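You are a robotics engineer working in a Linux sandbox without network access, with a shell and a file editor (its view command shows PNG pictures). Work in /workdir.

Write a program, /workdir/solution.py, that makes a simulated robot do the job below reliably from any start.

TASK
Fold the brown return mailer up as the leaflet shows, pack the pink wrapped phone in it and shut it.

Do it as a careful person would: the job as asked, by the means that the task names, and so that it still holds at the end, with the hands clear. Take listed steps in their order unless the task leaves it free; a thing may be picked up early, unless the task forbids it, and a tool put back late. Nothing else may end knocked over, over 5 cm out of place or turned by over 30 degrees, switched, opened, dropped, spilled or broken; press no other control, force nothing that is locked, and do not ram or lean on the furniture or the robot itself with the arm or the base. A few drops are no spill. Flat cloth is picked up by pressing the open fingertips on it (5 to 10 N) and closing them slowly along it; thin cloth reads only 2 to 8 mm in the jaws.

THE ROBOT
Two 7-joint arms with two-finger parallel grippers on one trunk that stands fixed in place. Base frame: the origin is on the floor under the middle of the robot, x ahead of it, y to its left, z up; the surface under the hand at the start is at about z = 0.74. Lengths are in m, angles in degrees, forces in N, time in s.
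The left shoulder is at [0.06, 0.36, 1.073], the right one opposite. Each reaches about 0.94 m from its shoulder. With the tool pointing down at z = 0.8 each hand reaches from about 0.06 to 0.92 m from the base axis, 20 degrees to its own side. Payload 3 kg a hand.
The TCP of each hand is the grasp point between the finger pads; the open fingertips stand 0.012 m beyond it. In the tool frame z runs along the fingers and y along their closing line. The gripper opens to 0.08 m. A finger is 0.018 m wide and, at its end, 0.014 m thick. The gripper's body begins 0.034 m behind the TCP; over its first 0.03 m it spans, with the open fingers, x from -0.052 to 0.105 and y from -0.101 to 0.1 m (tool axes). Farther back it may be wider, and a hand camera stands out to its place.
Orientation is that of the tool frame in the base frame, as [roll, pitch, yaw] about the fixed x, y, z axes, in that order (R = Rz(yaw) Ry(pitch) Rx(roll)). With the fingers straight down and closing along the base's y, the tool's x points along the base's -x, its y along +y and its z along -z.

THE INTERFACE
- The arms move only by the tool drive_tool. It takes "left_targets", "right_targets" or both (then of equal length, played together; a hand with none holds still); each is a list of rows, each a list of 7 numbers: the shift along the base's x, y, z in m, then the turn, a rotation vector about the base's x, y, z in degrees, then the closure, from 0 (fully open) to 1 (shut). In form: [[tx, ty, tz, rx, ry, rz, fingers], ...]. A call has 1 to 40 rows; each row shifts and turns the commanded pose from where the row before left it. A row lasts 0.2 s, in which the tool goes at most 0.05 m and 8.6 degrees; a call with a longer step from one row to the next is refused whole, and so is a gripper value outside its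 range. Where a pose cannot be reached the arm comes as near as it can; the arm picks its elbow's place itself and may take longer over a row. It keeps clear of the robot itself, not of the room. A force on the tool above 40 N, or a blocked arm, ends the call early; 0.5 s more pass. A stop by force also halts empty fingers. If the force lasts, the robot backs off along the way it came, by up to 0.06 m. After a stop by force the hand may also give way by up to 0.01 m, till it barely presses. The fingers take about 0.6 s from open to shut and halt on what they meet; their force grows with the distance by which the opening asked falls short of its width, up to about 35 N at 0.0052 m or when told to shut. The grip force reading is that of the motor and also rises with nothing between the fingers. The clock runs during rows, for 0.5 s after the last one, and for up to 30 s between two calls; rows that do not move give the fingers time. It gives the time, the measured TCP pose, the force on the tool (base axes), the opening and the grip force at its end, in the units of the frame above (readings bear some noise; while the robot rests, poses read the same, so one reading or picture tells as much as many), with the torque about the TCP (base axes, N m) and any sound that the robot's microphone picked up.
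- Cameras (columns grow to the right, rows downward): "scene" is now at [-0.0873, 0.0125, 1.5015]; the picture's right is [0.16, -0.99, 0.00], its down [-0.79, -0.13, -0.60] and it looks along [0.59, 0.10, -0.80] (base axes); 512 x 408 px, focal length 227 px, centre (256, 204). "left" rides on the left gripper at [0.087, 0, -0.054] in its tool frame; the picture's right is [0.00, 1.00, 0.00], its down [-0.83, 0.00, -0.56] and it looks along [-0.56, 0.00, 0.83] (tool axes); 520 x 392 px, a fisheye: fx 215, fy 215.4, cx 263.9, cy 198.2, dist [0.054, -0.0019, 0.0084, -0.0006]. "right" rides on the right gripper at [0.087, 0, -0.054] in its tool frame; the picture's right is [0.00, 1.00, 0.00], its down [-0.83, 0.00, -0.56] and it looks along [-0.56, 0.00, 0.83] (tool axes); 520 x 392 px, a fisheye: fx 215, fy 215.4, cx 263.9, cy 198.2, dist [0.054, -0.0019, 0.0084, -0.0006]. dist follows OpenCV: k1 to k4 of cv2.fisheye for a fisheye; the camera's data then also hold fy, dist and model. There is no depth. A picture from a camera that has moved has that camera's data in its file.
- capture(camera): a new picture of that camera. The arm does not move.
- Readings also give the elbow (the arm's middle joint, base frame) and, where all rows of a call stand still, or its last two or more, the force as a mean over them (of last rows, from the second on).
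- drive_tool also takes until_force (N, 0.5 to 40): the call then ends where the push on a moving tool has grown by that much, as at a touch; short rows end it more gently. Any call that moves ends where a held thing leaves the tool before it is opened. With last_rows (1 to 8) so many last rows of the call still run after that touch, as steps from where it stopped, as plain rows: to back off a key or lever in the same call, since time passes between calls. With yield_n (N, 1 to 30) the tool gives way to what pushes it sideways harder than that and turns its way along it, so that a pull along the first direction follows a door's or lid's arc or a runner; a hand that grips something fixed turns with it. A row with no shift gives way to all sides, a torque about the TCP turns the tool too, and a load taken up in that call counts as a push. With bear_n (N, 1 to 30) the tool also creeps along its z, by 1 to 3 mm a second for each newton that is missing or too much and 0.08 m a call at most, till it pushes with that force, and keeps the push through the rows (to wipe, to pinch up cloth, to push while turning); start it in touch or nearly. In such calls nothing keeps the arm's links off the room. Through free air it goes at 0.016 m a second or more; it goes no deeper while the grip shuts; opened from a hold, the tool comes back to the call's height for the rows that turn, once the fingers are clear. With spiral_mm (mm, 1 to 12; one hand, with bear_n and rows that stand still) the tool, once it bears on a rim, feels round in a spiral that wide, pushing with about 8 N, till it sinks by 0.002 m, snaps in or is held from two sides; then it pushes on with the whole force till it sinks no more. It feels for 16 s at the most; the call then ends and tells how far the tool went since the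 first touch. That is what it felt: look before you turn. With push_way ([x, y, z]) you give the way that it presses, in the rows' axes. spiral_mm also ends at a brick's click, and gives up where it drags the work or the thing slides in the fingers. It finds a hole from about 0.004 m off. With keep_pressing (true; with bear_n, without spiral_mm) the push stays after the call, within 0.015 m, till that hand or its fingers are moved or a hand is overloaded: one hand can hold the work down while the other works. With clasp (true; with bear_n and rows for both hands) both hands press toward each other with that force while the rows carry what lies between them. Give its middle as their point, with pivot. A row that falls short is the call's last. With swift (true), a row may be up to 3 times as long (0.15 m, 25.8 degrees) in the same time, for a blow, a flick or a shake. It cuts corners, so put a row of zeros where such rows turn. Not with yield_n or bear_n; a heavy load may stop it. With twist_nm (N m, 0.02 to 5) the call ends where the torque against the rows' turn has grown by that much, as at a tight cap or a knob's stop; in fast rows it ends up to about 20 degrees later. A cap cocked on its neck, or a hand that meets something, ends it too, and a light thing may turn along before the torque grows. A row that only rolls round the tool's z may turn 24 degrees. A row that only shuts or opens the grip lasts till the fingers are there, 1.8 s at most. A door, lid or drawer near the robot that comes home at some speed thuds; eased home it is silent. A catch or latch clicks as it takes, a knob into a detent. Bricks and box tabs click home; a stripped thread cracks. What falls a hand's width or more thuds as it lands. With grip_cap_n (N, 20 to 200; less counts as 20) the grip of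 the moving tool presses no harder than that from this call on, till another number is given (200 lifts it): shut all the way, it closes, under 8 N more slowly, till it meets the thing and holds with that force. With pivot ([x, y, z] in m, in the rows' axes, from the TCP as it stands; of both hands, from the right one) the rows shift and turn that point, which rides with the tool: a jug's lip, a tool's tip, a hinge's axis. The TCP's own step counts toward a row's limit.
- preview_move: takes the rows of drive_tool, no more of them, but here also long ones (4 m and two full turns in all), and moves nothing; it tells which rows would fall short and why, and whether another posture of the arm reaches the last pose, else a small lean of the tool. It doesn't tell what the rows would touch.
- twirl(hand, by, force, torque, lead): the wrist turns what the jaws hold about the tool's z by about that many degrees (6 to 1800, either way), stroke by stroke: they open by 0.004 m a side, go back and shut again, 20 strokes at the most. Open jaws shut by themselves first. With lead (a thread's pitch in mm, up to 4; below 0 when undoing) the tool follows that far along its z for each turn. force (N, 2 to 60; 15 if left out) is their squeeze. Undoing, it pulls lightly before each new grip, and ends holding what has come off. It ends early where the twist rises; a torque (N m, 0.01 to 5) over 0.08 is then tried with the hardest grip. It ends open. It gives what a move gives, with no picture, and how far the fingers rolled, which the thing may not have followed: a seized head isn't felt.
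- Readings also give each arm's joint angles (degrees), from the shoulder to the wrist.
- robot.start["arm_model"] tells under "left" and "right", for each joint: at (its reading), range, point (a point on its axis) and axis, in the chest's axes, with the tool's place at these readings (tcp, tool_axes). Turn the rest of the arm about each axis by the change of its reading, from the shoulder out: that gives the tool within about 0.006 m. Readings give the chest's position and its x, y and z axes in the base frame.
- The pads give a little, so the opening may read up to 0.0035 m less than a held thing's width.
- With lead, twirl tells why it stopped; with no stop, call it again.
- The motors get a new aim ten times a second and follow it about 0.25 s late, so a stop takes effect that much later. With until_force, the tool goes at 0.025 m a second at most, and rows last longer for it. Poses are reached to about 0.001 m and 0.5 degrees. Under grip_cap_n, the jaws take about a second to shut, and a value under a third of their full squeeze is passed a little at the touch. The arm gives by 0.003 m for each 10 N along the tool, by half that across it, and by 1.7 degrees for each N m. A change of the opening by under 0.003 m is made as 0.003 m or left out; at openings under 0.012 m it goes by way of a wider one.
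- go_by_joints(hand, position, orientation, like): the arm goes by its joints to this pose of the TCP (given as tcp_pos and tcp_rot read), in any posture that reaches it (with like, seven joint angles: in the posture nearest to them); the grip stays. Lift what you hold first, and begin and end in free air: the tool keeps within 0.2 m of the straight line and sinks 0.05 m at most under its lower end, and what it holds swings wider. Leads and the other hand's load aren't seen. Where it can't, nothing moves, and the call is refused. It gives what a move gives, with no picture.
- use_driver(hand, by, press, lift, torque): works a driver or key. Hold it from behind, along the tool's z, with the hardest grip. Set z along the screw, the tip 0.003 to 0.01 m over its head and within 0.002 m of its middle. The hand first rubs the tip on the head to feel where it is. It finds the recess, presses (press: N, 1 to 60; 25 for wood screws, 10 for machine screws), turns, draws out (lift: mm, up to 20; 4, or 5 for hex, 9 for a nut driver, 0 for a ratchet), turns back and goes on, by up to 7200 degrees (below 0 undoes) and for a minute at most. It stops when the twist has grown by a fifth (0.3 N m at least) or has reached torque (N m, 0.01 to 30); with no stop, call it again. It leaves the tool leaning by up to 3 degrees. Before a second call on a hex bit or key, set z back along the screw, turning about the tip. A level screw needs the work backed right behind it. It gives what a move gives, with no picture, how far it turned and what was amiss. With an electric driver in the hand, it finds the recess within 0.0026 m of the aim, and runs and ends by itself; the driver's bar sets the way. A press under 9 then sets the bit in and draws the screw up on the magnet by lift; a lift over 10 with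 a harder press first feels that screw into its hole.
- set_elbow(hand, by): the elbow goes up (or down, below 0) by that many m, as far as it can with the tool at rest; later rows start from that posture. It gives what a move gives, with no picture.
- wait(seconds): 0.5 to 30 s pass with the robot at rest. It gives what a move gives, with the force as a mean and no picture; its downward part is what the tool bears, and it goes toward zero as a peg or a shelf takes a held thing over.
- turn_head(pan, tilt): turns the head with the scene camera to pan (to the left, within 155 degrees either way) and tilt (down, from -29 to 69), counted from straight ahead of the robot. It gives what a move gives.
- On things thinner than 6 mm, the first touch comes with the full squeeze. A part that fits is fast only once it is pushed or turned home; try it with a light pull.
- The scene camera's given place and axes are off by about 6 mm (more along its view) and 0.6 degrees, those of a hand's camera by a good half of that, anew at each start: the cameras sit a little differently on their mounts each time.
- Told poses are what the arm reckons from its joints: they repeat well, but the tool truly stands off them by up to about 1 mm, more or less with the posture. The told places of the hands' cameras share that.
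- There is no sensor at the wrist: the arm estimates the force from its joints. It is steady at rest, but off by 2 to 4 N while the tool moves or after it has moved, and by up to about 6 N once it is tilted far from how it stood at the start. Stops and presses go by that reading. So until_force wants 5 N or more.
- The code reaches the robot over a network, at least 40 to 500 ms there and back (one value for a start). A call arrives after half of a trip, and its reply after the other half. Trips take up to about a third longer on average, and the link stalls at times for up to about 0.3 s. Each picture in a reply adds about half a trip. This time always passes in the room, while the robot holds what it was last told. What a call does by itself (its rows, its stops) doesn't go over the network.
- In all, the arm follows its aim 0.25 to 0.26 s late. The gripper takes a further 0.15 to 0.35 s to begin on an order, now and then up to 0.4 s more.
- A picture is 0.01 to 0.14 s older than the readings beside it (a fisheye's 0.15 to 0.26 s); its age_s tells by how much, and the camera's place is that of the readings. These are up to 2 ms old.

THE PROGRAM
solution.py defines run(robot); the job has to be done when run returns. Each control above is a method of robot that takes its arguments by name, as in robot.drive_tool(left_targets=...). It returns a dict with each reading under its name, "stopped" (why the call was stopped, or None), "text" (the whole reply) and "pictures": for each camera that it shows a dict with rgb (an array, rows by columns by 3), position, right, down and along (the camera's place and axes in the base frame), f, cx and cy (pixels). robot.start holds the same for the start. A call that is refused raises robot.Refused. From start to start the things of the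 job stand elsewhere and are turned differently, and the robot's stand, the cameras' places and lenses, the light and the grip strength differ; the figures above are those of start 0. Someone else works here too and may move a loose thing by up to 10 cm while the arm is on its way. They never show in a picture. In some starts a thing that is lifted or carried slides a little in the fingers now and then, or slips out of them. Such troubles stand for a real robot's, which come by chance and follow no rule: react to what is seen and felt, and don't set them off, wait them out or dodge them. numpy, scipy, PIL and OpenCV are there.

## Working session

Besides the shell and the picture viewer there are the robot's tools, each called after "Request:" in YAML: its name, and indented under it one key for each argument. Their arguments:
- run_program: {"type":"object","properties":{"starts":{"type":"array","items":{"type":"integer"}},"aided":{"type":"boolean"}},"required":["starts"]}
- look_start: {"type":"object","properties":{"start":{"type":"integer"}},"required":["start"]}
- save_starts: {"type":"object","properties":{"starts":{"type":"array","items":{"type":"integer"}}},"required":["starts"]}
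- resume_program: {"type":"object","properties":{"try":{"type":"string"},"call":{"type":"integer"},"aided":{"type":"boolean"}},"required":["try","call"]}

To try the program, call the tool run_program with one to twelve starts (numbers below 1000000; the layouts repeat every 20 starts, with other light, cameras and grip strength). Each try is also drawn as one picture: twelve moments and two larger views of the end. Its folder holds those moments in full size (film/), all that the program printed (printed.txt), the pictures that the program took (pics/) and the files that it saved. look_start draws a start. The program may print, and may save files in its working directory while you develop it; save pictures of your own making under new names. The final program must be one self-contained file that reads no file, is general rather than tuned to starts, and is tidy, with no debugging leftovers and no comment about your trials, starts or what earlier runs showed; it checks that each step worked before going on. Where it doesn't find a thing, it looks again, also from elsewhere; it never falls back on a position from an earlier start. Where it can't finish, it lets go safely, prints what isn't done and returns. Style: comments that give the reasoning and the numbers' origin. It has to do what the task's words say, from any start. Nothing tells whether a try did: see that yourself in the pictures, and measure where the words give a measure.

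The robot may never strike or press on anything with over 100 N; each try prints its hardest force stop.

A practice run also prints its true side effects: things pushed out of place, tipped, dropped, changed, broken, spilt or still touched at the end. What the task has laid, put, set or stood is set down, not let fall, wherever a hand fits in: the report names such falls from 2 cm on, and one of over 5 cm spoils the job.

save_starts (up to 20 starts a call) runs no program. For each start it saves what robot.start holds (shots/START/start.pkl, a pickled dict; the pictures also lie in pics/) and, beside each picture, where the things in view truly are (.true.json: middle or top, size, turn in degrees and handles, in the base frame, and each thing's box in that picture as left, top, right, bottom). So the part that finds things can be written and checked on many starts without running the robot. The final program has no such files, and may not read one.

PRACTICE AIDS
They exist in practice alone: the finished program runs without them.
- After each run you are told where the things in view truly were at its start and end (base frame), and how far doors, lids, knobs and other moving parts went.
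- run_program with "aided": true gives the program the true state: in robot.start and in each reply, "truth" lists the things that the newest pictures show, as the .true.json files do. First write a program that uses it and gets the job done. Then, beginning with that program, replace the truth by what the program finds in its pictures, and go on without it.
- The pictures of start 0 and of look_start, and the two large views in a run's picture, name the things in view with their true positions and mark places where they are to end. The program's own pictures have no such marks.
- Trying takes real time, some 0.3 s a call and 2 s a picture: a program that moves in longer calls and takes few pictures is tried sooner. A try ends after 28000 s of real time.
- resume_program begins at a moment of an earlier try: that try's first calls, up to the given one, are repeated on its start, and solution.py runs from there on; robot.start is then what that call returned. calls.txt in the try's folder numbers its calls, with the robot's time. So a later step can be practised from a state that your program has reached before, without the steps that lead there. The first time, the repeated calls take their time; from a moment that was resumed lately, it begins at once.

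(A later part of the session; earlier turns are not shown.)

```bash
cd /workdir; cat src/40_poses.py src/50_table.py
```

```text
# ---------------------------------------------------------------------------------------------
# Hand poses for the folds, in the box frame
# ---------------------------------------------------------------------------------------------

LID_CREASE = vec(0, HALF_WIDTH + 0.8, HALF_CARD + BACK_HEIGHT)  # with the back wall at 89 degrees
RIDGE = HALF_CARD + OUTER_HEIGHT  # height of a side wall's upper creases
TRAVEL = 220.0  # at this height the fingertips pass 20 mm over the upright lid and its tuck flap


def outer_face(crease, flat, fold, angle, radius):
    """A point on the outer face of a flap that has turned by angle from flat toward fold."""
    return (crease + radius * (flat * cos(angle) + fold * sin(angle))
            + HALF_CARD * (flat * sin(angle) - fold * cos(angle)))


def beside(point, outward, lean, width):
    """Both fingers side by side along a crease, their inner lower edge at point."""
    return touching(point, leaning(outward, lean, outward), width, -HALF_FINGER)


def one_finger(point, R, width, which, back=False, corner=0.0):
    """The finger that lies toward which has the end of its pad, or of its back, at point."""
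    line = R[:, 1] * np.sign(R[:, 1] @ which)
    return touching(point - line * (width / 2 + FINGER * back), R, width, corner)


def holding(x, y, toward, lean, width):
    """Open fingertips that pin the flat card. 8 mm of overtravel make about 20 N."""
    return touching(vec(x, y, 2 * HALF_CARD - 8.5), leaning(toward, lean, toward), width, HALF_FINGER)


def pinning(pose, height=22):
    return [pose.moved(Z * (height + 9)), pose.moved(Z * 13).slow(8), pose.slow(2.5)]


def sweeping(crease, outward, length, angle, lean, inset, width):
    """Fingers that fold a flap: first its edge rides up their face, then they ride on the flap."""
    if angle + lean < 90:
        point = outer_face(crease, outward, Z, angle, length) - inset * (outward * sin(lean) + Z * cos(lean))
    else:
        point = outer_face(crease, outward, Z, angle, length - inset)
    return beside(point, outward, lean, width)


# The blank can be caged by its tuck and front edges, or by the ends of its side flaps.
CAGES = (((vec(0, HALF_WIDTH + LID_FLAP), Y), (vec(0, -HALF_WIDTH - FRONT_HEIGHT), -Y)),
         ((vec(HALF_LENGTH + SIDE_FLAP, 0), X), (vec(-HALF_LENGTH - SIDE_FLAP, 0), -X)))


def caging(cage, yaw, gap, height):
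    """Both hands at opposite edges of the flat blank. 58 mm straddle the notch and the tabs."""
    edges = sorted(CAGES[cage], key=lambda edge: -(spin(Z, yaw) @ edge[1])[1])
    return {hand: beside(edge + outward * gap + Z * height, outward, 0, 58)
            for hand, (edge, outward) in zip(HANDS, edges)}


def prising(angle, push):
    """A pad pushed against the front edge, lifting base and front wall about the back crease."""
    radius = 2 * HALF_WIDTH + FRONT_HEIGHT - push
    point = vec(25, HALF_WIDTH - radius * cos(angle), 0.8 + radius * sin(angle))
    return one_finger(point, leaning(-Y, 4, -X), 46, -Y)


# The two hands work 22 to 30 mm off the middle on opposite sides, so that their bodies pass.
FRONT_CREASE = vec(-22, 1 - HALF_WIDTH, HALF_CARD)
BACK_CREASE = vec(-30, HALF_WIDTH, HALF_CARD)


def on_front(angle):
    # Over 26 degrees of lean the camera would meet the table, until the wall has risen.
    return sweeping(FRONT_CREASE, -Y, FRONT_HEIGHT, angle, np.interp(angle, (22, 60, 100, 140, 172), (26, 35, 35, 26, 6)),
                    np.interp(angle, (22, 45, 130), (7, 6, 11)), 70)


def on_back(angle, radius=None):
    """The back wall is raised by way of the lid, which stays in line with it."""
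    inset = np.interp(angle, (45, 85, 135), (9, 14, 90)) if radius is None else LID_FLAP - radius
    return sweeping(BACK_CREASE, Y, LID_FLAP, angle, np.interp(angle, (10, 30, 90, 135, 160), (26, 45, 48, 25, 15)),
                    inset, 70)


BACK_HOLD = holding(-160, 0, -X, 22, 72)  # on the near side flap, out of the way of the falling lid


def at_ear(side, wall, out, inward, wall_angle):
    """Shut fingers, laid nearly level to pass under the lid's wing. wall is -1 for the front.

    Their pushing edge is out from the ear's crease along x and inward from it along y.
    """
    height = 23 + HALF_FINGER * sin(58)
    crease = HALF_WIDTH + height / np.tan(np.radians(wall_angle))
    point = vec(side * (EAR_CREASE + out), wall * (crease - inward + FINGER), height)
    return touching(point, leaning(side * X, 58, Z), 0, HALF_FINGER)


def past_ear(side, wall, out, inward):
    """One finger of the open hand, thin enough to press an ear almost flat on its wall."""
    lean, height = (28, 27) if wall > 0 else (3, 12)  # at the back the hand leans away from the lid
    crease = HALF_WIDTH + 0.15 * height  # the walls stand at about 81 degrees by then
    point = vec(side * (EAR_CREASE + out), wall * (crease - inward), height)
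    return one_finger(point, leaning(-Y, lean, -Y), OPEN, -side * X, back=True, corner=-HALF_FINGER * wall)


def ear_hold(side):
    return holding(-100 * side, 0, -Y, 8, 76)


def on_front_wall(x, lean, height, width):
    """Jaws astride the standing front wall, which they will hold at 88 degrees."""
    outward = np.sign(x) * X
    return touching(vec(x, -HALF_WIDTH - 0.7, height), spin(X, 2) @ leaning(outward, lean, outward), width)


def under_side(side, angle):
    return sweeping(vec(side * HALF_LENGTH, -22, HALF_CARD), side * X, SIDE_FLAP, angle,
                    np.interp(angle, (10, 35), (26, 35)), np.interp(angle, (10, 30), (11, 12)), 0)


def raising_side(side, angle):
    """The back of the inner finger bears 10 mm under the side flap's edge."""
    outward, lean = side * X, np.interp(angle, (20, 50, 80), (15, 12, 0))
    edge = outer_face(vec(side * HALF_LENGTH, 0, HALF_CARD), outward, Z, angle, SIDE_FLAP)
    point = edge - 10 * (outward * sin(lean) + Z * cos(lean))
    return one_finger(point, leaning(outward, lean, -Y), 44, -outward, back=True)


def rolling_side(side, angle):
    """The same finger lays the flap's upper part over the ears."""
    radius = TOP_WIDTH + np.interp(angle, (50, 90), (32, 41))
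    point = outer_face(vec(side * HALF_LENGTH, 0, RIDGE), Z, -side * X, angle, radius)
    return one_finger(point, upright(-Y), 44, -side * X, back=True)


def astride_side(side, x, height, width):
    """Jaws astride the side wall, the inner finger's pad at x."""
    return one_finger(vec(side * x, 0, height), upright(-Y), width, -side * X)


def on_lid_top(side, lid, width, above=0):
    """Jaws over the flat tuck flap, down to the lid, at the end whose wing is to be folded."""
    pose = touching(LID_CREASE + vec(55 * side, 0, LID_DEPTH - 2 + above), leaning(-side * X, 4, -side * X), width)
    return pose.turned(spin(X, lid), LID_CREASE)


def at_wing(side, point, width, back=False):
    """The hand comes in nearly level from the side, astride the upright lid's edge."""
    return one_finger(LID_CREASE + point + Z * 70.5, leaning(side * X, 70, -Z), width, -Y, back, -HALF_FINGER)


def folding_wing(side, angle, radius, width=50):
    """The front finger pushes the wing round with its back, and past 90 degrees with its pad."""
    return at_wing(side, outer_face(side * WING_CREASE * X, side * X, -Y, angle, radius), width, angle <= 90)


def folding_tuck(side, angle, radius):
    """As for a wing, from above, by the hand that is not at that side's wing."""
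    point = outer_face(LID_CREASE + vec(25 * side, 0, LID_DEPTH), Z, -Y, angle, radius)
    return one_finger(point, upright(-side * X), 50, -Y, angle <= 90)


def drawing_lid(lid, tuck, gap=-1.5):
    """Fingertips on the bent tuck flap, 8 mm past its crease, draw the lid forward and down."""
    R = leaning(-Y, np.clip(lid - 35, 0, 28), -Y)
    up, back = spin(X, lid) @ Z, spin(X, lid) @ Y
    normal = spin(X, lid + tuck) @ Y
    point = outer_face(LID_CREASE + LID_DEPTH * up, up, -back, tuck, 8)
    return touching(point + normal * (gap + HALF_FINGER * abs(R[:, 0] @ normal)), R, 60)


def before_tuck(point):
    return beside(point, -Y, 28, 60)


def on_tuck(opening, angle, radius=29):
    """The fingers on the tuck flap, bent by angle, of a lid that stands that far open."""
    along, down = spin(X, 90 - opening) @ Z, -spin(X, 90 - opening) @ Y
    return before_tuck(outer_face(LID_CREASE + LID_DEPTH * along, along, down, angle, radius))


def hooking(hand, opening, lean=36, width=59):
    """One finger behind the back wall, the other on the lid, so that the pushes balance."""
    reach = width * cos(lean) - 1.2
    point = LID_CREASE + vec(0, -reach, reach * np.tan(np.radians(opening)) + HALF_CARD / cos(opening))
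    return one_finger(point, leaning(Y, lean, -OUTWARD[hand] * X), width, -Y)


def on_phone(phone, camera, width=OPEN, height=10):
    """Jaws across the phone, in the frame in which it is given."""
    return touching(phone.middle + Z * height, upright(camera), width)


def hand_at(side):
    """With the box facing the robot, its +x end lies to the robot's right."""
    return RIGHT if side > 0 else LEFT


# ---------------------------------------------------------------------------------------------
# The table: where there is room, and how to get the blank there
# ---------------------------------------------------------------------------------------------

SHOULDERS = {hand: vec(60, 360 * OUTWARD[hand], 333) for hand in HANDS}  # z over the table
BLANK_MIDDLE = vec(0, 50)  # of the smallest circle round the flat blank; its weight acts near it
BLANK = lowest(rim(flat_blank(0, 0, 0, 0))[0], 20)


class Needs(NamedTuple):
    """What a stretch of work takes, in the box frame."""

    yaw: float
    card: np.ndarray  # points that the card will occupy
    hands: list  # (hand, pose) at their farthest
    borne: list  # places that need the table under them

    def points(self):
        return lowest(np.vstack([self.card] + [hand_points(pose) for _, pose in self.hands])) @ spin(Z, self.yaw).T


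def arm_margin(hand, pose, origins):
    """How far a pose, shifted by each origin, is within what the arm can do."""
    # The wrist's centre lies 207 mm behind the TCP and 88 mm off the tool's axis; it can be
    # 215 to 700 mm from the shoulder. The robot keeps its TCP over 215 mm ahead of its own axis.
    flange = origins + pose.p - 207 * pose.R[:, 2] - SHOULDERS[hand]
    axial = flange @ pose.R[:, 2]
    wrist = np.hypot(axial, np.sqrt(np.maximum((flange ** 2).sum(-1) - axial ** 2, 0)) - 88)
    return np.minimum.reduce([700 - wrist, wrist - 215, origins[:, 0] + pose.p[0] - 215])


class Table:
    """A map from above, of how far each place is from other things and from the table's edge."""

    CELL = 5.0
    CORNER, FAR_CORNER = vec(0, -750), vec(1200, 900)

    def __init__(self, views, height):
        self.cells = block_points(self.CORNER, self.FAR_CORNER, self.CELL)
        self.shape = tuple(np.round((self.FAR_CORNER - self.CORNER) / self.CELL).astype(int)[1::-1] + 1)
        places = (self.cells + Z * height).reshape(*self.shape, 3)
        # A thing hides the table behind it from one camera, but seldom from all.
        blue = np.zeros(self.shape, bool)
        for view in views:
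            blue |= view.sample(np.where(view.hidden, 1, view.brown), view.pixels(places), 1.0) < 0.25
        blue = ndimage.binary_opening(blue, np.ones((3, 3)))
        labels, count = ndimage.label(blue)
        if not count:
            raise Snag("the table is not found")
        sizes = np.bincount(labels[blue])
        top = np.argwhere(sizes[labels] * blue > 0.05 * sizes.max())[:, ::-1].astype(np.int32)
        self.top = cv2.fillConvexPoly(np.zeros(self.shape, np.uint8), cv2.convexHull(top), 1) > 0
        self.inside = self.signed_distance(self.top)
        self.things = ~blue & (self.inside > 15)  # the edge itself is ragged in the pictures
        self.room = self.signed_distance(~self.things)

    def signed_distance(self, mask):
        return (ndimage.distance_transform_edt(mask) - ndimage.distance_transform_edt(~mask)) * self.CELL

    def index(self, points):
        cell = np.round((points[..., :2] - self.CORNER[:2]) / self.CELL).astype(int)
        return np.clip(cell[..., 1], 0, self.shape[0] - 1), np.clip(cell[..., 0], 0, self.shape[1] - 1)

    def distance_from(self, points):
        clear = np.ones(self.shape, bool)
        clear[self.index(points)] = False
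        return ndimage.distance_transform_edt(clear) * self.CELL

    def disregard(self, outlines, margin):
        """Take things of the job, given by convex outlines, off the map."""
        mask = np.zeros(self.shape, np.uint8)
        for outline in outlines:
            cv2.fillConvexPoly(mask, cv2.convexHull(np.column_stack(self.index(outline)[::-1]).astype(np.int32)), 1)
        self.things &= ndimage.distance_transform_edt(mask == 0) * self.CELL > margin
        labels, _ = ndimage.label(self.things)
        self.things &= np.bincount(labels.ravel())[labels] > 12  # smaller specks are glints and fringes
        self.room = self.signed_distance(~self.things)

    def margin(self, needs, origins):
        """The least clearance, support or reach to spare, with the box frame at each origin."""
        points, turn = needs.points(), spin(Z, needs.yaw)
        # Things are taken to taper by a fifth of their height: the leaflet's easel leans more.
        margins = [(self.room[self.index(origins[:, None] + points)] + 0.2 * points[:, 2]).min(1)]
        margins += [self.inside[self.index(origins + turn @ place)] for place in needs.borne]
        margins += [arm_margin(hand, pose.turned(turn), origins) for hand, pose in needs.hands]
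        return np.min(margins, axis=0)

    def best_spot(self, needs, liked):
        origins = liked + square(200, 10)
        margin = self.margin(needs, origins)
        best = np.argmax(np.minimum(margin, 25) - 0.04 * np.linalg.norm(origins - liked, axis=1))
        if margin[best] < -5:
            raise Snag("there is no room on the table to work")
        return origins[best]


def wall_needs():
    """Raising the front and back walls, the lid pointing to the robot's left."""
    hands = [(RIGHT, on_front(20).moved(-25 * Y)), (LEFT, on_back(5).moved(25 * Y)), (RIGHT, BACK_HOLD),
             (RIGHT, prising(0, 0)), (LEFT, on_back(125))]
    # The side flaps sweep a circle when the blank is turned afterwards.
    circle = np.array([spin(Z, -angle) @ vec(x, y) for angle in range(0, 91, 6)
                       for x in (-187, 187) for y in (-46, 46)])
    return Needs(0, np.vstack([BLANK, circle]), hands, [vec(-160, -50), vec(-160, 50), vec(0, 100), vec(60, -60)])


def side_needs():
    """Folding the ears and side walls and packing, the front wall facing the robot."""
    hands = [(RIGHT, on_phone(Phone(vec(0, 0), 0), X))]
    for side in SIDES:
        worker, holder = hand_at(side), hand_at(-side)
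        hands += [(worker, under_side(side, 16).moved(side * 25 * X)), (worker, at_ear(side, 1, 58, -20, 85)),
                  (worker, past_ear(side, 1, 34, 20)), (worker, raising_side(side, 22).moved(side * 15 * X)),
                  (holder, ear_hold(side)), (holder, on_front_wall(-42 * side, 22, 25, 48))]
    card = block_points(vec(-191, -55), vec(191, 55), 20)
    turning = np.array([spin(Z, angle) @ vec(187, y) for angle in range(0, 91, 6) for y in (-46, 46)])
    return Needs(-90, np.vstack([card, turning]), hands, [vec(x, y) for x in (-160, 160) for y in (-60, 60)])


def lid_needs():
    """Creasing the wings and the tuck flap, and shutting the lid."""
    hands = [(LEFT, on_tuck(30, 45).moved(-50 * Y)), (RIGHT, hooking(RIGHT, 30).moved(30 * Y))]
    hands += [(hand_at(side), folding_wing(side, -20, 24).moved(side * 40 * X)) for side in SIDES]
    hands += [(LEFT, on_lid_top(1, -35, 60, 50)), (RIGHT, on_lid_top(-1, -15, 60, 50))]
    card = block_points(vec(-96, -55), vec(96, 55), 20)
    return Needs(-90, card, hands, [vec(x, y) for x in (-100, 100) for y in (-80, 60)])


def plan_slide(table, state, goal):
    """The cheapest way to slide the flat blank to goal, at yaw 0, with changes of cage.

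    Returns the first cage, the poses (x, y, yaw) for it, and the poses of the whole way.
    """
    spacing, half, yaws = 15.0, 16, np.arange(0, 360, 7.5)
    size = 2 * half + 1
    middles = goal + BLANK_MIDDLE + square(half * spacing, spacing)
    toll = np.full((len(CAGES), len(yaws), size, size), np.inf)
    for cage, turn in np.ndindex(toll.shape[:2]):
        axes, poses = spin(Z, yaws[turn]), caging(cage, yaws[turn], 8, 1)
        # The hands stay side by side within 55 degrees, or one arm would reach over the other.
        if abs((axes @ poses[LEFT].R[:, 0])[1]) > cos(55):
            borne = list(BLANK_MIDDLE + square(35, 70))
            margin = table.margin(Needs(yaws[turn], BLANK, list(poses.items()), borne), middles - axes @ BLANK_MIDDLE)
            toll[cage, turn] = 1 + (np.maximum(20 - margin, 0) / 5).reshape(size, size) ** 2
    toll[..., [0, -1], :] = toll[..., [0, -1]] = np.inf
    # In mm of way: a change of cage, 7.5 degrees of turn, a cell along x or y.
    moves = [(0, 1, 300)] + [(axis, by, length) for axis, length in ((1, 20), (2, 15), (3, 15)) for by in (1, -1)]
    cost = np.full(toll.shape, np.inf)
    cost[0, 0, half, half] = 0
    while True:
        options = np.array([np.roll(cost, -by, axis) + length * toll for axis, by, length in moves])
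        if not (options.min(0) < cost).any():
            break
        cost = np.minimum(cost, options.min(0))
    middle = vec(state["x"], state["y"]) + spin(Z, state["yaw"]) @ BLANK_MIDDLE
    cell = np.clip(np.round((middle - goal - BLANK_MIDDLE)[:2] / spacing).astype(int) + half, 1, size - 2)
    turn = int(round(state["yaw"] / 7.5)) % len(yaws)
    first = int(np.argmin((cost + 100 * toll)[:, turn, cell[0], cell[1]]))
    node = [first, turn, *cell]
    if toll[tuple(node)] > 37:  # 10 mm into another thing
        raise Snag("there is no room for the fingers at the blank's edges")
    way, length = [np.r_[middle[:2], state["yaw"]]], None
    while cost[tuple(node)] > 0:
        axis, by, _ = moves[np.argmin(options[(slice(None), *node)])]
        node[axis] = (node[axis] + by) % toll.shape[axis]
        if axis == 0 and length is None:
            length = len(way)
        way.append(np.r_[middles[node[2] * size + node[3], :2], way[-1][2] + wrap(yaws[node[1]] - way[-1][2])])
    way.append(np.r_[(goal + BLANK_MIDDLE)[:2], way[-1][2] - wrap(way[-1][2])])
    way = np.array([np.r_[pose[:2] - (spin(Z, pose[2]) @ BLANK_MIDDLE)[:2], pose[2]] for pose in way])
    # Round the lattice's corners off, keeping both ends.
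    stretch = ndimage.uniform_filter1d(np.pad(way[:length], ((1, 1), (0, 0)), "edge"), 3, axis=0, mode="nearest")
    return first, stretch, way


def plan_parking(table, phone, swept):
    """The nearest place for the phone off the swept ground, where the right hand can get at it."""
    away = table.distance_from(swept)
    origins = phone.middle + square(400, 10)
    best = None
    for yaw in range(150, 301, 30):  # the hand's camera toward the robot or its right
        lying = Phone(vec(0, 0), 0)
        needs = Needs(yaw, lying.outline(), [(RIGHT, on_phone(lying, X))], [vec(-70, 0), vec(70, 0)])
        gap = away[table.index(origins[:, None] + Phone(vec(0, 0), yaw).outline())].min(1)
        margin = np.minimum(table.margin(needs, origins), gap - 10)
        merit = np.minimum(margin, 20) - 0.02 * np.linalg.norm(origins - phone.middle, axis=1)
        if best is None or merit.max() > best[0]:
            best = merit.max(), margin[merit.argmax()], Phone(origins[merit.argmax()], yaw)
    if best[1] < 0:
        raise Snag("there is no room to put the phone aside")
    return best[2]
```

```bash
cd /workdir; cat dev/hook.py dev/off.py tmp/p1.py tmp/f1.py tmp/col.py tmp/m.py; cat dev/t1.py
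```

```text
# ---- development hooks (not part of the solution) ----
import json
np.set_printoptions(precision=1,suppress=True,linewidth=200)
SHORT={'left ':'L','right ':'R','front ':'f','back ':'b','outer wall':'out','inner wall':'inn','wall top':'top','lid wing':'wing','tuck flap':'tuck'}
def short(n):
    n=n.replace('brown return mailer ','')
    for k,v in SHORT.items(): n=n.replace(k,v)
    return n
def fi(v,d=0): return ','.join('%.*f'%(d,x) for x in v)
class Spy:
    def __init__(s,r):
        s.r=r; s.start=r.start; s.Refused=r.Refused; s.T={}; s.n=0; s.note(r.start,'start',{})
    def note(s,d,name,kw):
        for t in d.get('truth',[]): s.T[short(t['name'])]=t
        e={k:v for k,v in d.items() if k not in('pictures','text','arm_model')}; e['call']=name; e['n']=s.n; s.n+=1
        if 'camera' in kw: e['camera']=kw['camera']
        e['extra']=[l for l in d.get('text','').split('\n') if l and not l.startswith(('t:','left_','right_','chest','head','stops so far','sound: none'))]
        with open('log.jsonl','a') as f: f.write(json.dumps(e,default=lambda o:np.asarray(o).tolist())+'\n')
    def __getattr__(s,name):
        def call(**kw):
            d=getattr(s.r,name)(**kw); s.note(d,name,kw); return d
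        return call
def jt(a): return 'q '+fi(a.reply['left_joint angles'])+' | '+fi(a.reply['right_joint angles'])
import sys,json,glob,os,time
exec(''.join(open(f).read() for f in sorted(glob.glob('/workdir/src/*.py'))))
exec(open('/workdir/dev/hook.py').read())
def loadrun(run):
    """list of (n, camera, picture, hands, truth)"""
    run=glob.glob('/workdir/runs/'+run)[0]
    L=[json.loads(l) for l in open(run+'/log.jsonl')]
    pics=[f for f in sorted(glob.glob(run+'/pics/*.png'),key=lambda f:int(os.path.basename(f).split('_')[0])) if not os.path.basename(f).startswith('000')]
    out=[]; T={}; last=None; k=0
    for e in L:
        for t in e.get('truth',[]): T[short(t['name'])]=t
        if 'left_tcp_pos' in e: last=e
        if e['call']=='capture':
            f=pics[k]; k+=1
            assert e['camera'] in f,(e['camera'],f)
            c=json.load(open(f[:-4]+'.json')); c['rgb']=cv2.cvtColor(cv2.imread(f),cv2.COLOR_BGR2RGB)
            hands={h:Pose(np.multiply(last[h+'_tcp_pos'],1000),Rotation.from_euler('xyz',last[h+'_tcp_rot'],degrees=True).as_matrix(),1000*last[h+'_gripper_width']) for h in HANDS}
            out.append((e['n'],e['camera'],c,hands,dict(T)))
    return out
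def newmounts(): return {c:np.zeros(6) for c in MOUNT_SPREAD}
def draw(view,state,scale=2,reach=3):
    im=cv2.resize(view.picture['rgb'][...,::-1],None,fx=scale,fy=scale,interpolation=cv2.INTER_CUBIC)
    hid=cv2.resize(view.hidden.astype(np.uint8),None,fx=scale,fy=scale,interpolation=cv2.INTER_NEAREST)>0
    im[hid]=im[hid]*0.6
    idx,P,ac,d=view.edges(*rim(state),reach)
    for p,dd in zip(view.pixels(P),d):
        cv2.circle(im,tuple(np.round((p+.5)*scale-.5).astype(int)),1,(0,255,0) if abs(dd)<1.5 else (0,0,255),-1)
    return im
exec(open('/workdir/dev/off.py').read())
import pickle
sys.path.insert(0,'tmp'); sys.path.insert(0,'dev')
from col import truth
ims=[]
for n in map(int,sys.argv[1:]):
    S=pickle.load(open(f'shots/{n}/start.pkl','rb')); M=newmounts(); T=truth(n); t0=time.time()
    hands={h:Pose(np.multiply(S[h+'_tcp_pos'],1000),Rotation.from_euler('xyz',S[h+'_tcp_rot'],degrees=True).as_matrix(),80) for h in HANDS}
    V=[View(c,S['pictures'][c],hands,M) for c in ('scene',LEFT,RIGHT)]
    tb=Table(V,740.3)
    cells=tb.cells.reshape(*tb.shape,3)[::4,::4][tb.inside[::4,::4]>0]
    s=search(V[:1],flat_blank(0,0,0,740.3),cells,np.arange(-180,180,15)); s=search(V,s,square(25,5),np.arange(-12,13,4))
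    f=fit(V,s,dict(x=20,y=20,z=.5,yaw=5),(10,7,5,3,3,3),True); s=f.state
    m=T['brown return mailer']; ph=find_phone(V,740.3); tp=T['pink wrapped phone']
    print(n,'blank',fi([s['x']-1000*m['centre'][0],s['y']-1000*m['centre'][1],wrap(s['yaw']-m['yaw'])]),'%.2f'%f.support(),'phone',ph and fi([*(ph.middle[:2]-np.multiply(tp['centre'][:2],1000)),wrap(2*(ph.yaw-tp['yaw']))/2]),end=' ')
    if ph is None: ph=Phone(vec(*np.multiply(tp['centre'][:2],1000)),tp['yaw'])
    tb=Table(V,740.3); tb.disregard(np.split(rim(s)[0],RIM_STARTS),10); tb.disregard([ph.outline()],20)
    N=[wall_needs(),side_needs(),lid_needs()]; sp=[tb.best_spot(nd,l) for nd,l in zip(N,(vec(440,110),vec(440,110),vec(410,50)))]
    print(*['(%s %d)'%(fi(p[:2]),tb.margin(nd,p[None])[0]) for nd,p in zip(N,sp)],end=' ')
    cage,st,way=plan_slide(tb,s,sp[0])
    sw=[BLANK@spin(Z,w[2]).T+vec(*w[:2]) for w in way]+[p[p[:,2]<35]+o for p,o in((nd.points(),o) for nd,o in zip(N[:2],sp))]
    sw=np.vstack(sw); gap=tb.distance_from(sw)[tb.index(ph.outline())].min()
    pk=plan_parking(tb,ph,sw) if gap<20 else ph
    print('cage',cage,len(st),fi(st[-1]),len(way),'gap %d'%gap,'park',fi(pk.middle[:2]),int(pk.yaw),'t%.0f'%(time.time()-t0))
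    im=np.full((*tb.shape,3),60,np.uint8); im[tb.top]=(160,110,60); im[tb.things]=255
    im[tb.index(sw)]=(0,160,0); im[tb.index(rim(s)[0])]=(0,220,255); im[tb.index(ph.outline())]=(255,0,255); im[tb.index(pk.outline())]=(0,0,255)
    im=np.ascontiguousarray(im.transpose(1,0,2)[::-1,::-1][45:215,20:290]); cv2.putText(im,str(n),(3,14),0,0.5,(0,255,255),1); ims.append(im)
while len(ims)%5: ims.append(ims[0]*0)
cv2.imwrite('tmp/b.png',np.vstack([np.hstack(ims[i:i+5]) for i in range(0,len(ims),5)]))
exec(open('/workdir/dev/off.py').read())
for run in sys.argv[1:]:
    D=loadrun(run); M=newmounts(); t=time.time()
    V=[View(c,p,h,M) for n,c,p,h,T in D]; m=D[-1][4]['brown return mailer']
    s=flat_blank(m['centre'][0]*1000,m['centre'][1]*1000,m['yaw'],740.3); t1=time.time()
    f=fit(V,s,dict(x=20,y=20,z=5,yaw=5),(10,7,5,3,3,3,3),True)
    print(run,fi([f.state[k]-s[k] for k in('x','y','z','yaw')],2),fi(f.doubt.values(),2),'%.2f'%f.support(),'t %.1f %.1f'%(t1-t,time.time()-t1))
    for c in M: print('  ',c,fi(M[c],2))
    for v in V:
        g=fit([v],f.state,dict(x=20,y=20,yaw=5),(3,3,3)); d=v.edges(*rim(g.state),3)[3]
        print('     ',v.camera,fi([g.state[k]-f.state[k] for k in('x','y','yaw')],2),'%.2f bias %.2f sd %.2f'%(g.support(),np.nanmedian(d),np.nanstd(d)))
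    cv2.imwrite('tmp/b.png',np.hstack([draw(V[i],f.state,1.5) for i in(3,4)]))
import sys,pickle,json; sys.path.insert(0,'dev')
from cam import *
np.set_printoptions(precision=2,suppress=True,linewidth=200)
def truth(n):
    T={}
    for c in ['scene','left','right']:
        for t in json.load(open(f'/workdir/shots/{n}/pics/000_{c}.true.json'))['things']: T[t['name']]=t
    return T
if __name__=='__main__':
  for cam in ('scene','left'):
   for n in range(20):
    c=load(f'shots/{n}/pics/000_{cam}.png'); T=truth(n); im=c['rgb'].astype(float)
    lg=np.log(im+8); A=np.dstack([lg[...,0]-lg[...,2],lg[...,1]-(lg[...,0]+lg[...,2])/2,lg.mean(2)])
    def samp(t,pts,z):
        a=np.radians(t['yaw']); R=np.array([[np.cos(a),-np.sin(a)],[np.sin(a),np.cos(a)]])
        P=np.column_stack([np.array(pts)/1000@R.T+t['centre'][:2],np.full(len(pts),z)]); uv=project(c,P).round().astype(int)
        ok=(uv[:,0]>=0)&(uv[:,0]<im.shape[1])&(uv[:,1]>=0)&(uv[:,1]<im.shape[0])
        return np.median(A[uv[ok,1],uv[ok,0]],0) if ok.any() else np.zeros(3)
    m=T['brown return mailer']
    card=samp(m,[(x,y) for x in(-60,0,60) for y in(-40,0,60,120,180)],0.743)
    blue=np.median(A[(A[...,0]<-0.35)],0)
    pk=A[(A[...,1]<-0.1)&(A[...,0]>0.0)&(A[...,2]>4.5)]
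    print(cam,n,'blue',blue,'card',card,'d',card-blue,'pink',len(pk),np.median(pk,0) if len(pk) else '')
import sys, cv2, numpy as np
# usage: m.py out cols scale rot files...
out,cols,sc,rot=sys.argv[1],int(sys.argv[2]),float(sys.argv[3]),int(sys.argv[4])
ims=[]
for f in sys.argv[5:]:
    im=cv2.imread(f)
    if rot: im=cv2.rotate(im,cv2.ROTATE_180)
    im=cv2.resize(im,None,fx=sc,fy=sc,interpolation=cv2.INTER_CUBIC if sc>1 else cv2.INTER_AREA)
    cv2.putText(im,f.split('/')[-1][:-4],(3,14),0,0.5,(0,255,255),1)
    ims.append(im)
H=max(i.shape[0] for i in ims); W=max(i.shape[1] for i in ims)
ims=[cv2.copyMakeBorder(i,0,H-i.shape[0],0,W-i.shape[1],0) for i in ims]
while len(ims)%cols: ims.append(np.zeros_like(ims[0]))
cv2.imwrite(out,np.vstack([np.hstack(ims[r:r+cols]) for r in range(0,len(ims),cols)]))
def run(robot):
    robot=Spy(robot); a=Arms(robot)
    a.move({h:[a.aimed(h)._replace(p=vec(420,a.aimed(h).p[1],330)),Pose(vec(380,OUTWARD[h]*420,330),upright(OUTWARD[h]*Y),80)] for h in HANDS})
    e=lambda:[fi(a.reading(h).p-a.aim[h].p,1) for h in HANDS]
    print(e(),jt(a)); a.wait(1); print(e())
    a.take(robot.turn_head(pan=10,tilt=56))
    for c in ('scene',LEFT,RIGHT): robot.capture(camera=c)
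    m=robot.T['brown return mailer']; c=np.multiply(m['centre'],1000)+spin(Z,m['yaw'])@(0,50,0)
    a.set_frame(min(c[0],470),c[1],0)
    for k,(cam,d,z) in enumerate(((0,160,200),(55,170,260),(-35,190,240))):
        U={h:spin(Z,cam*OUTWARD[h])@(OUTWARD[h]*Y) for h in HANDS}
        a.move({h:[Pose(U[h]*d+vec(0 if cam>=0 else -150,OUTWARD[h]*(40 if cam else 0),z),leaning(U[h],5,U[h]),80)] for h in HANDS}); print(e(),jt(a))
        for h in HANDS: robot.capture(camera=h)
```

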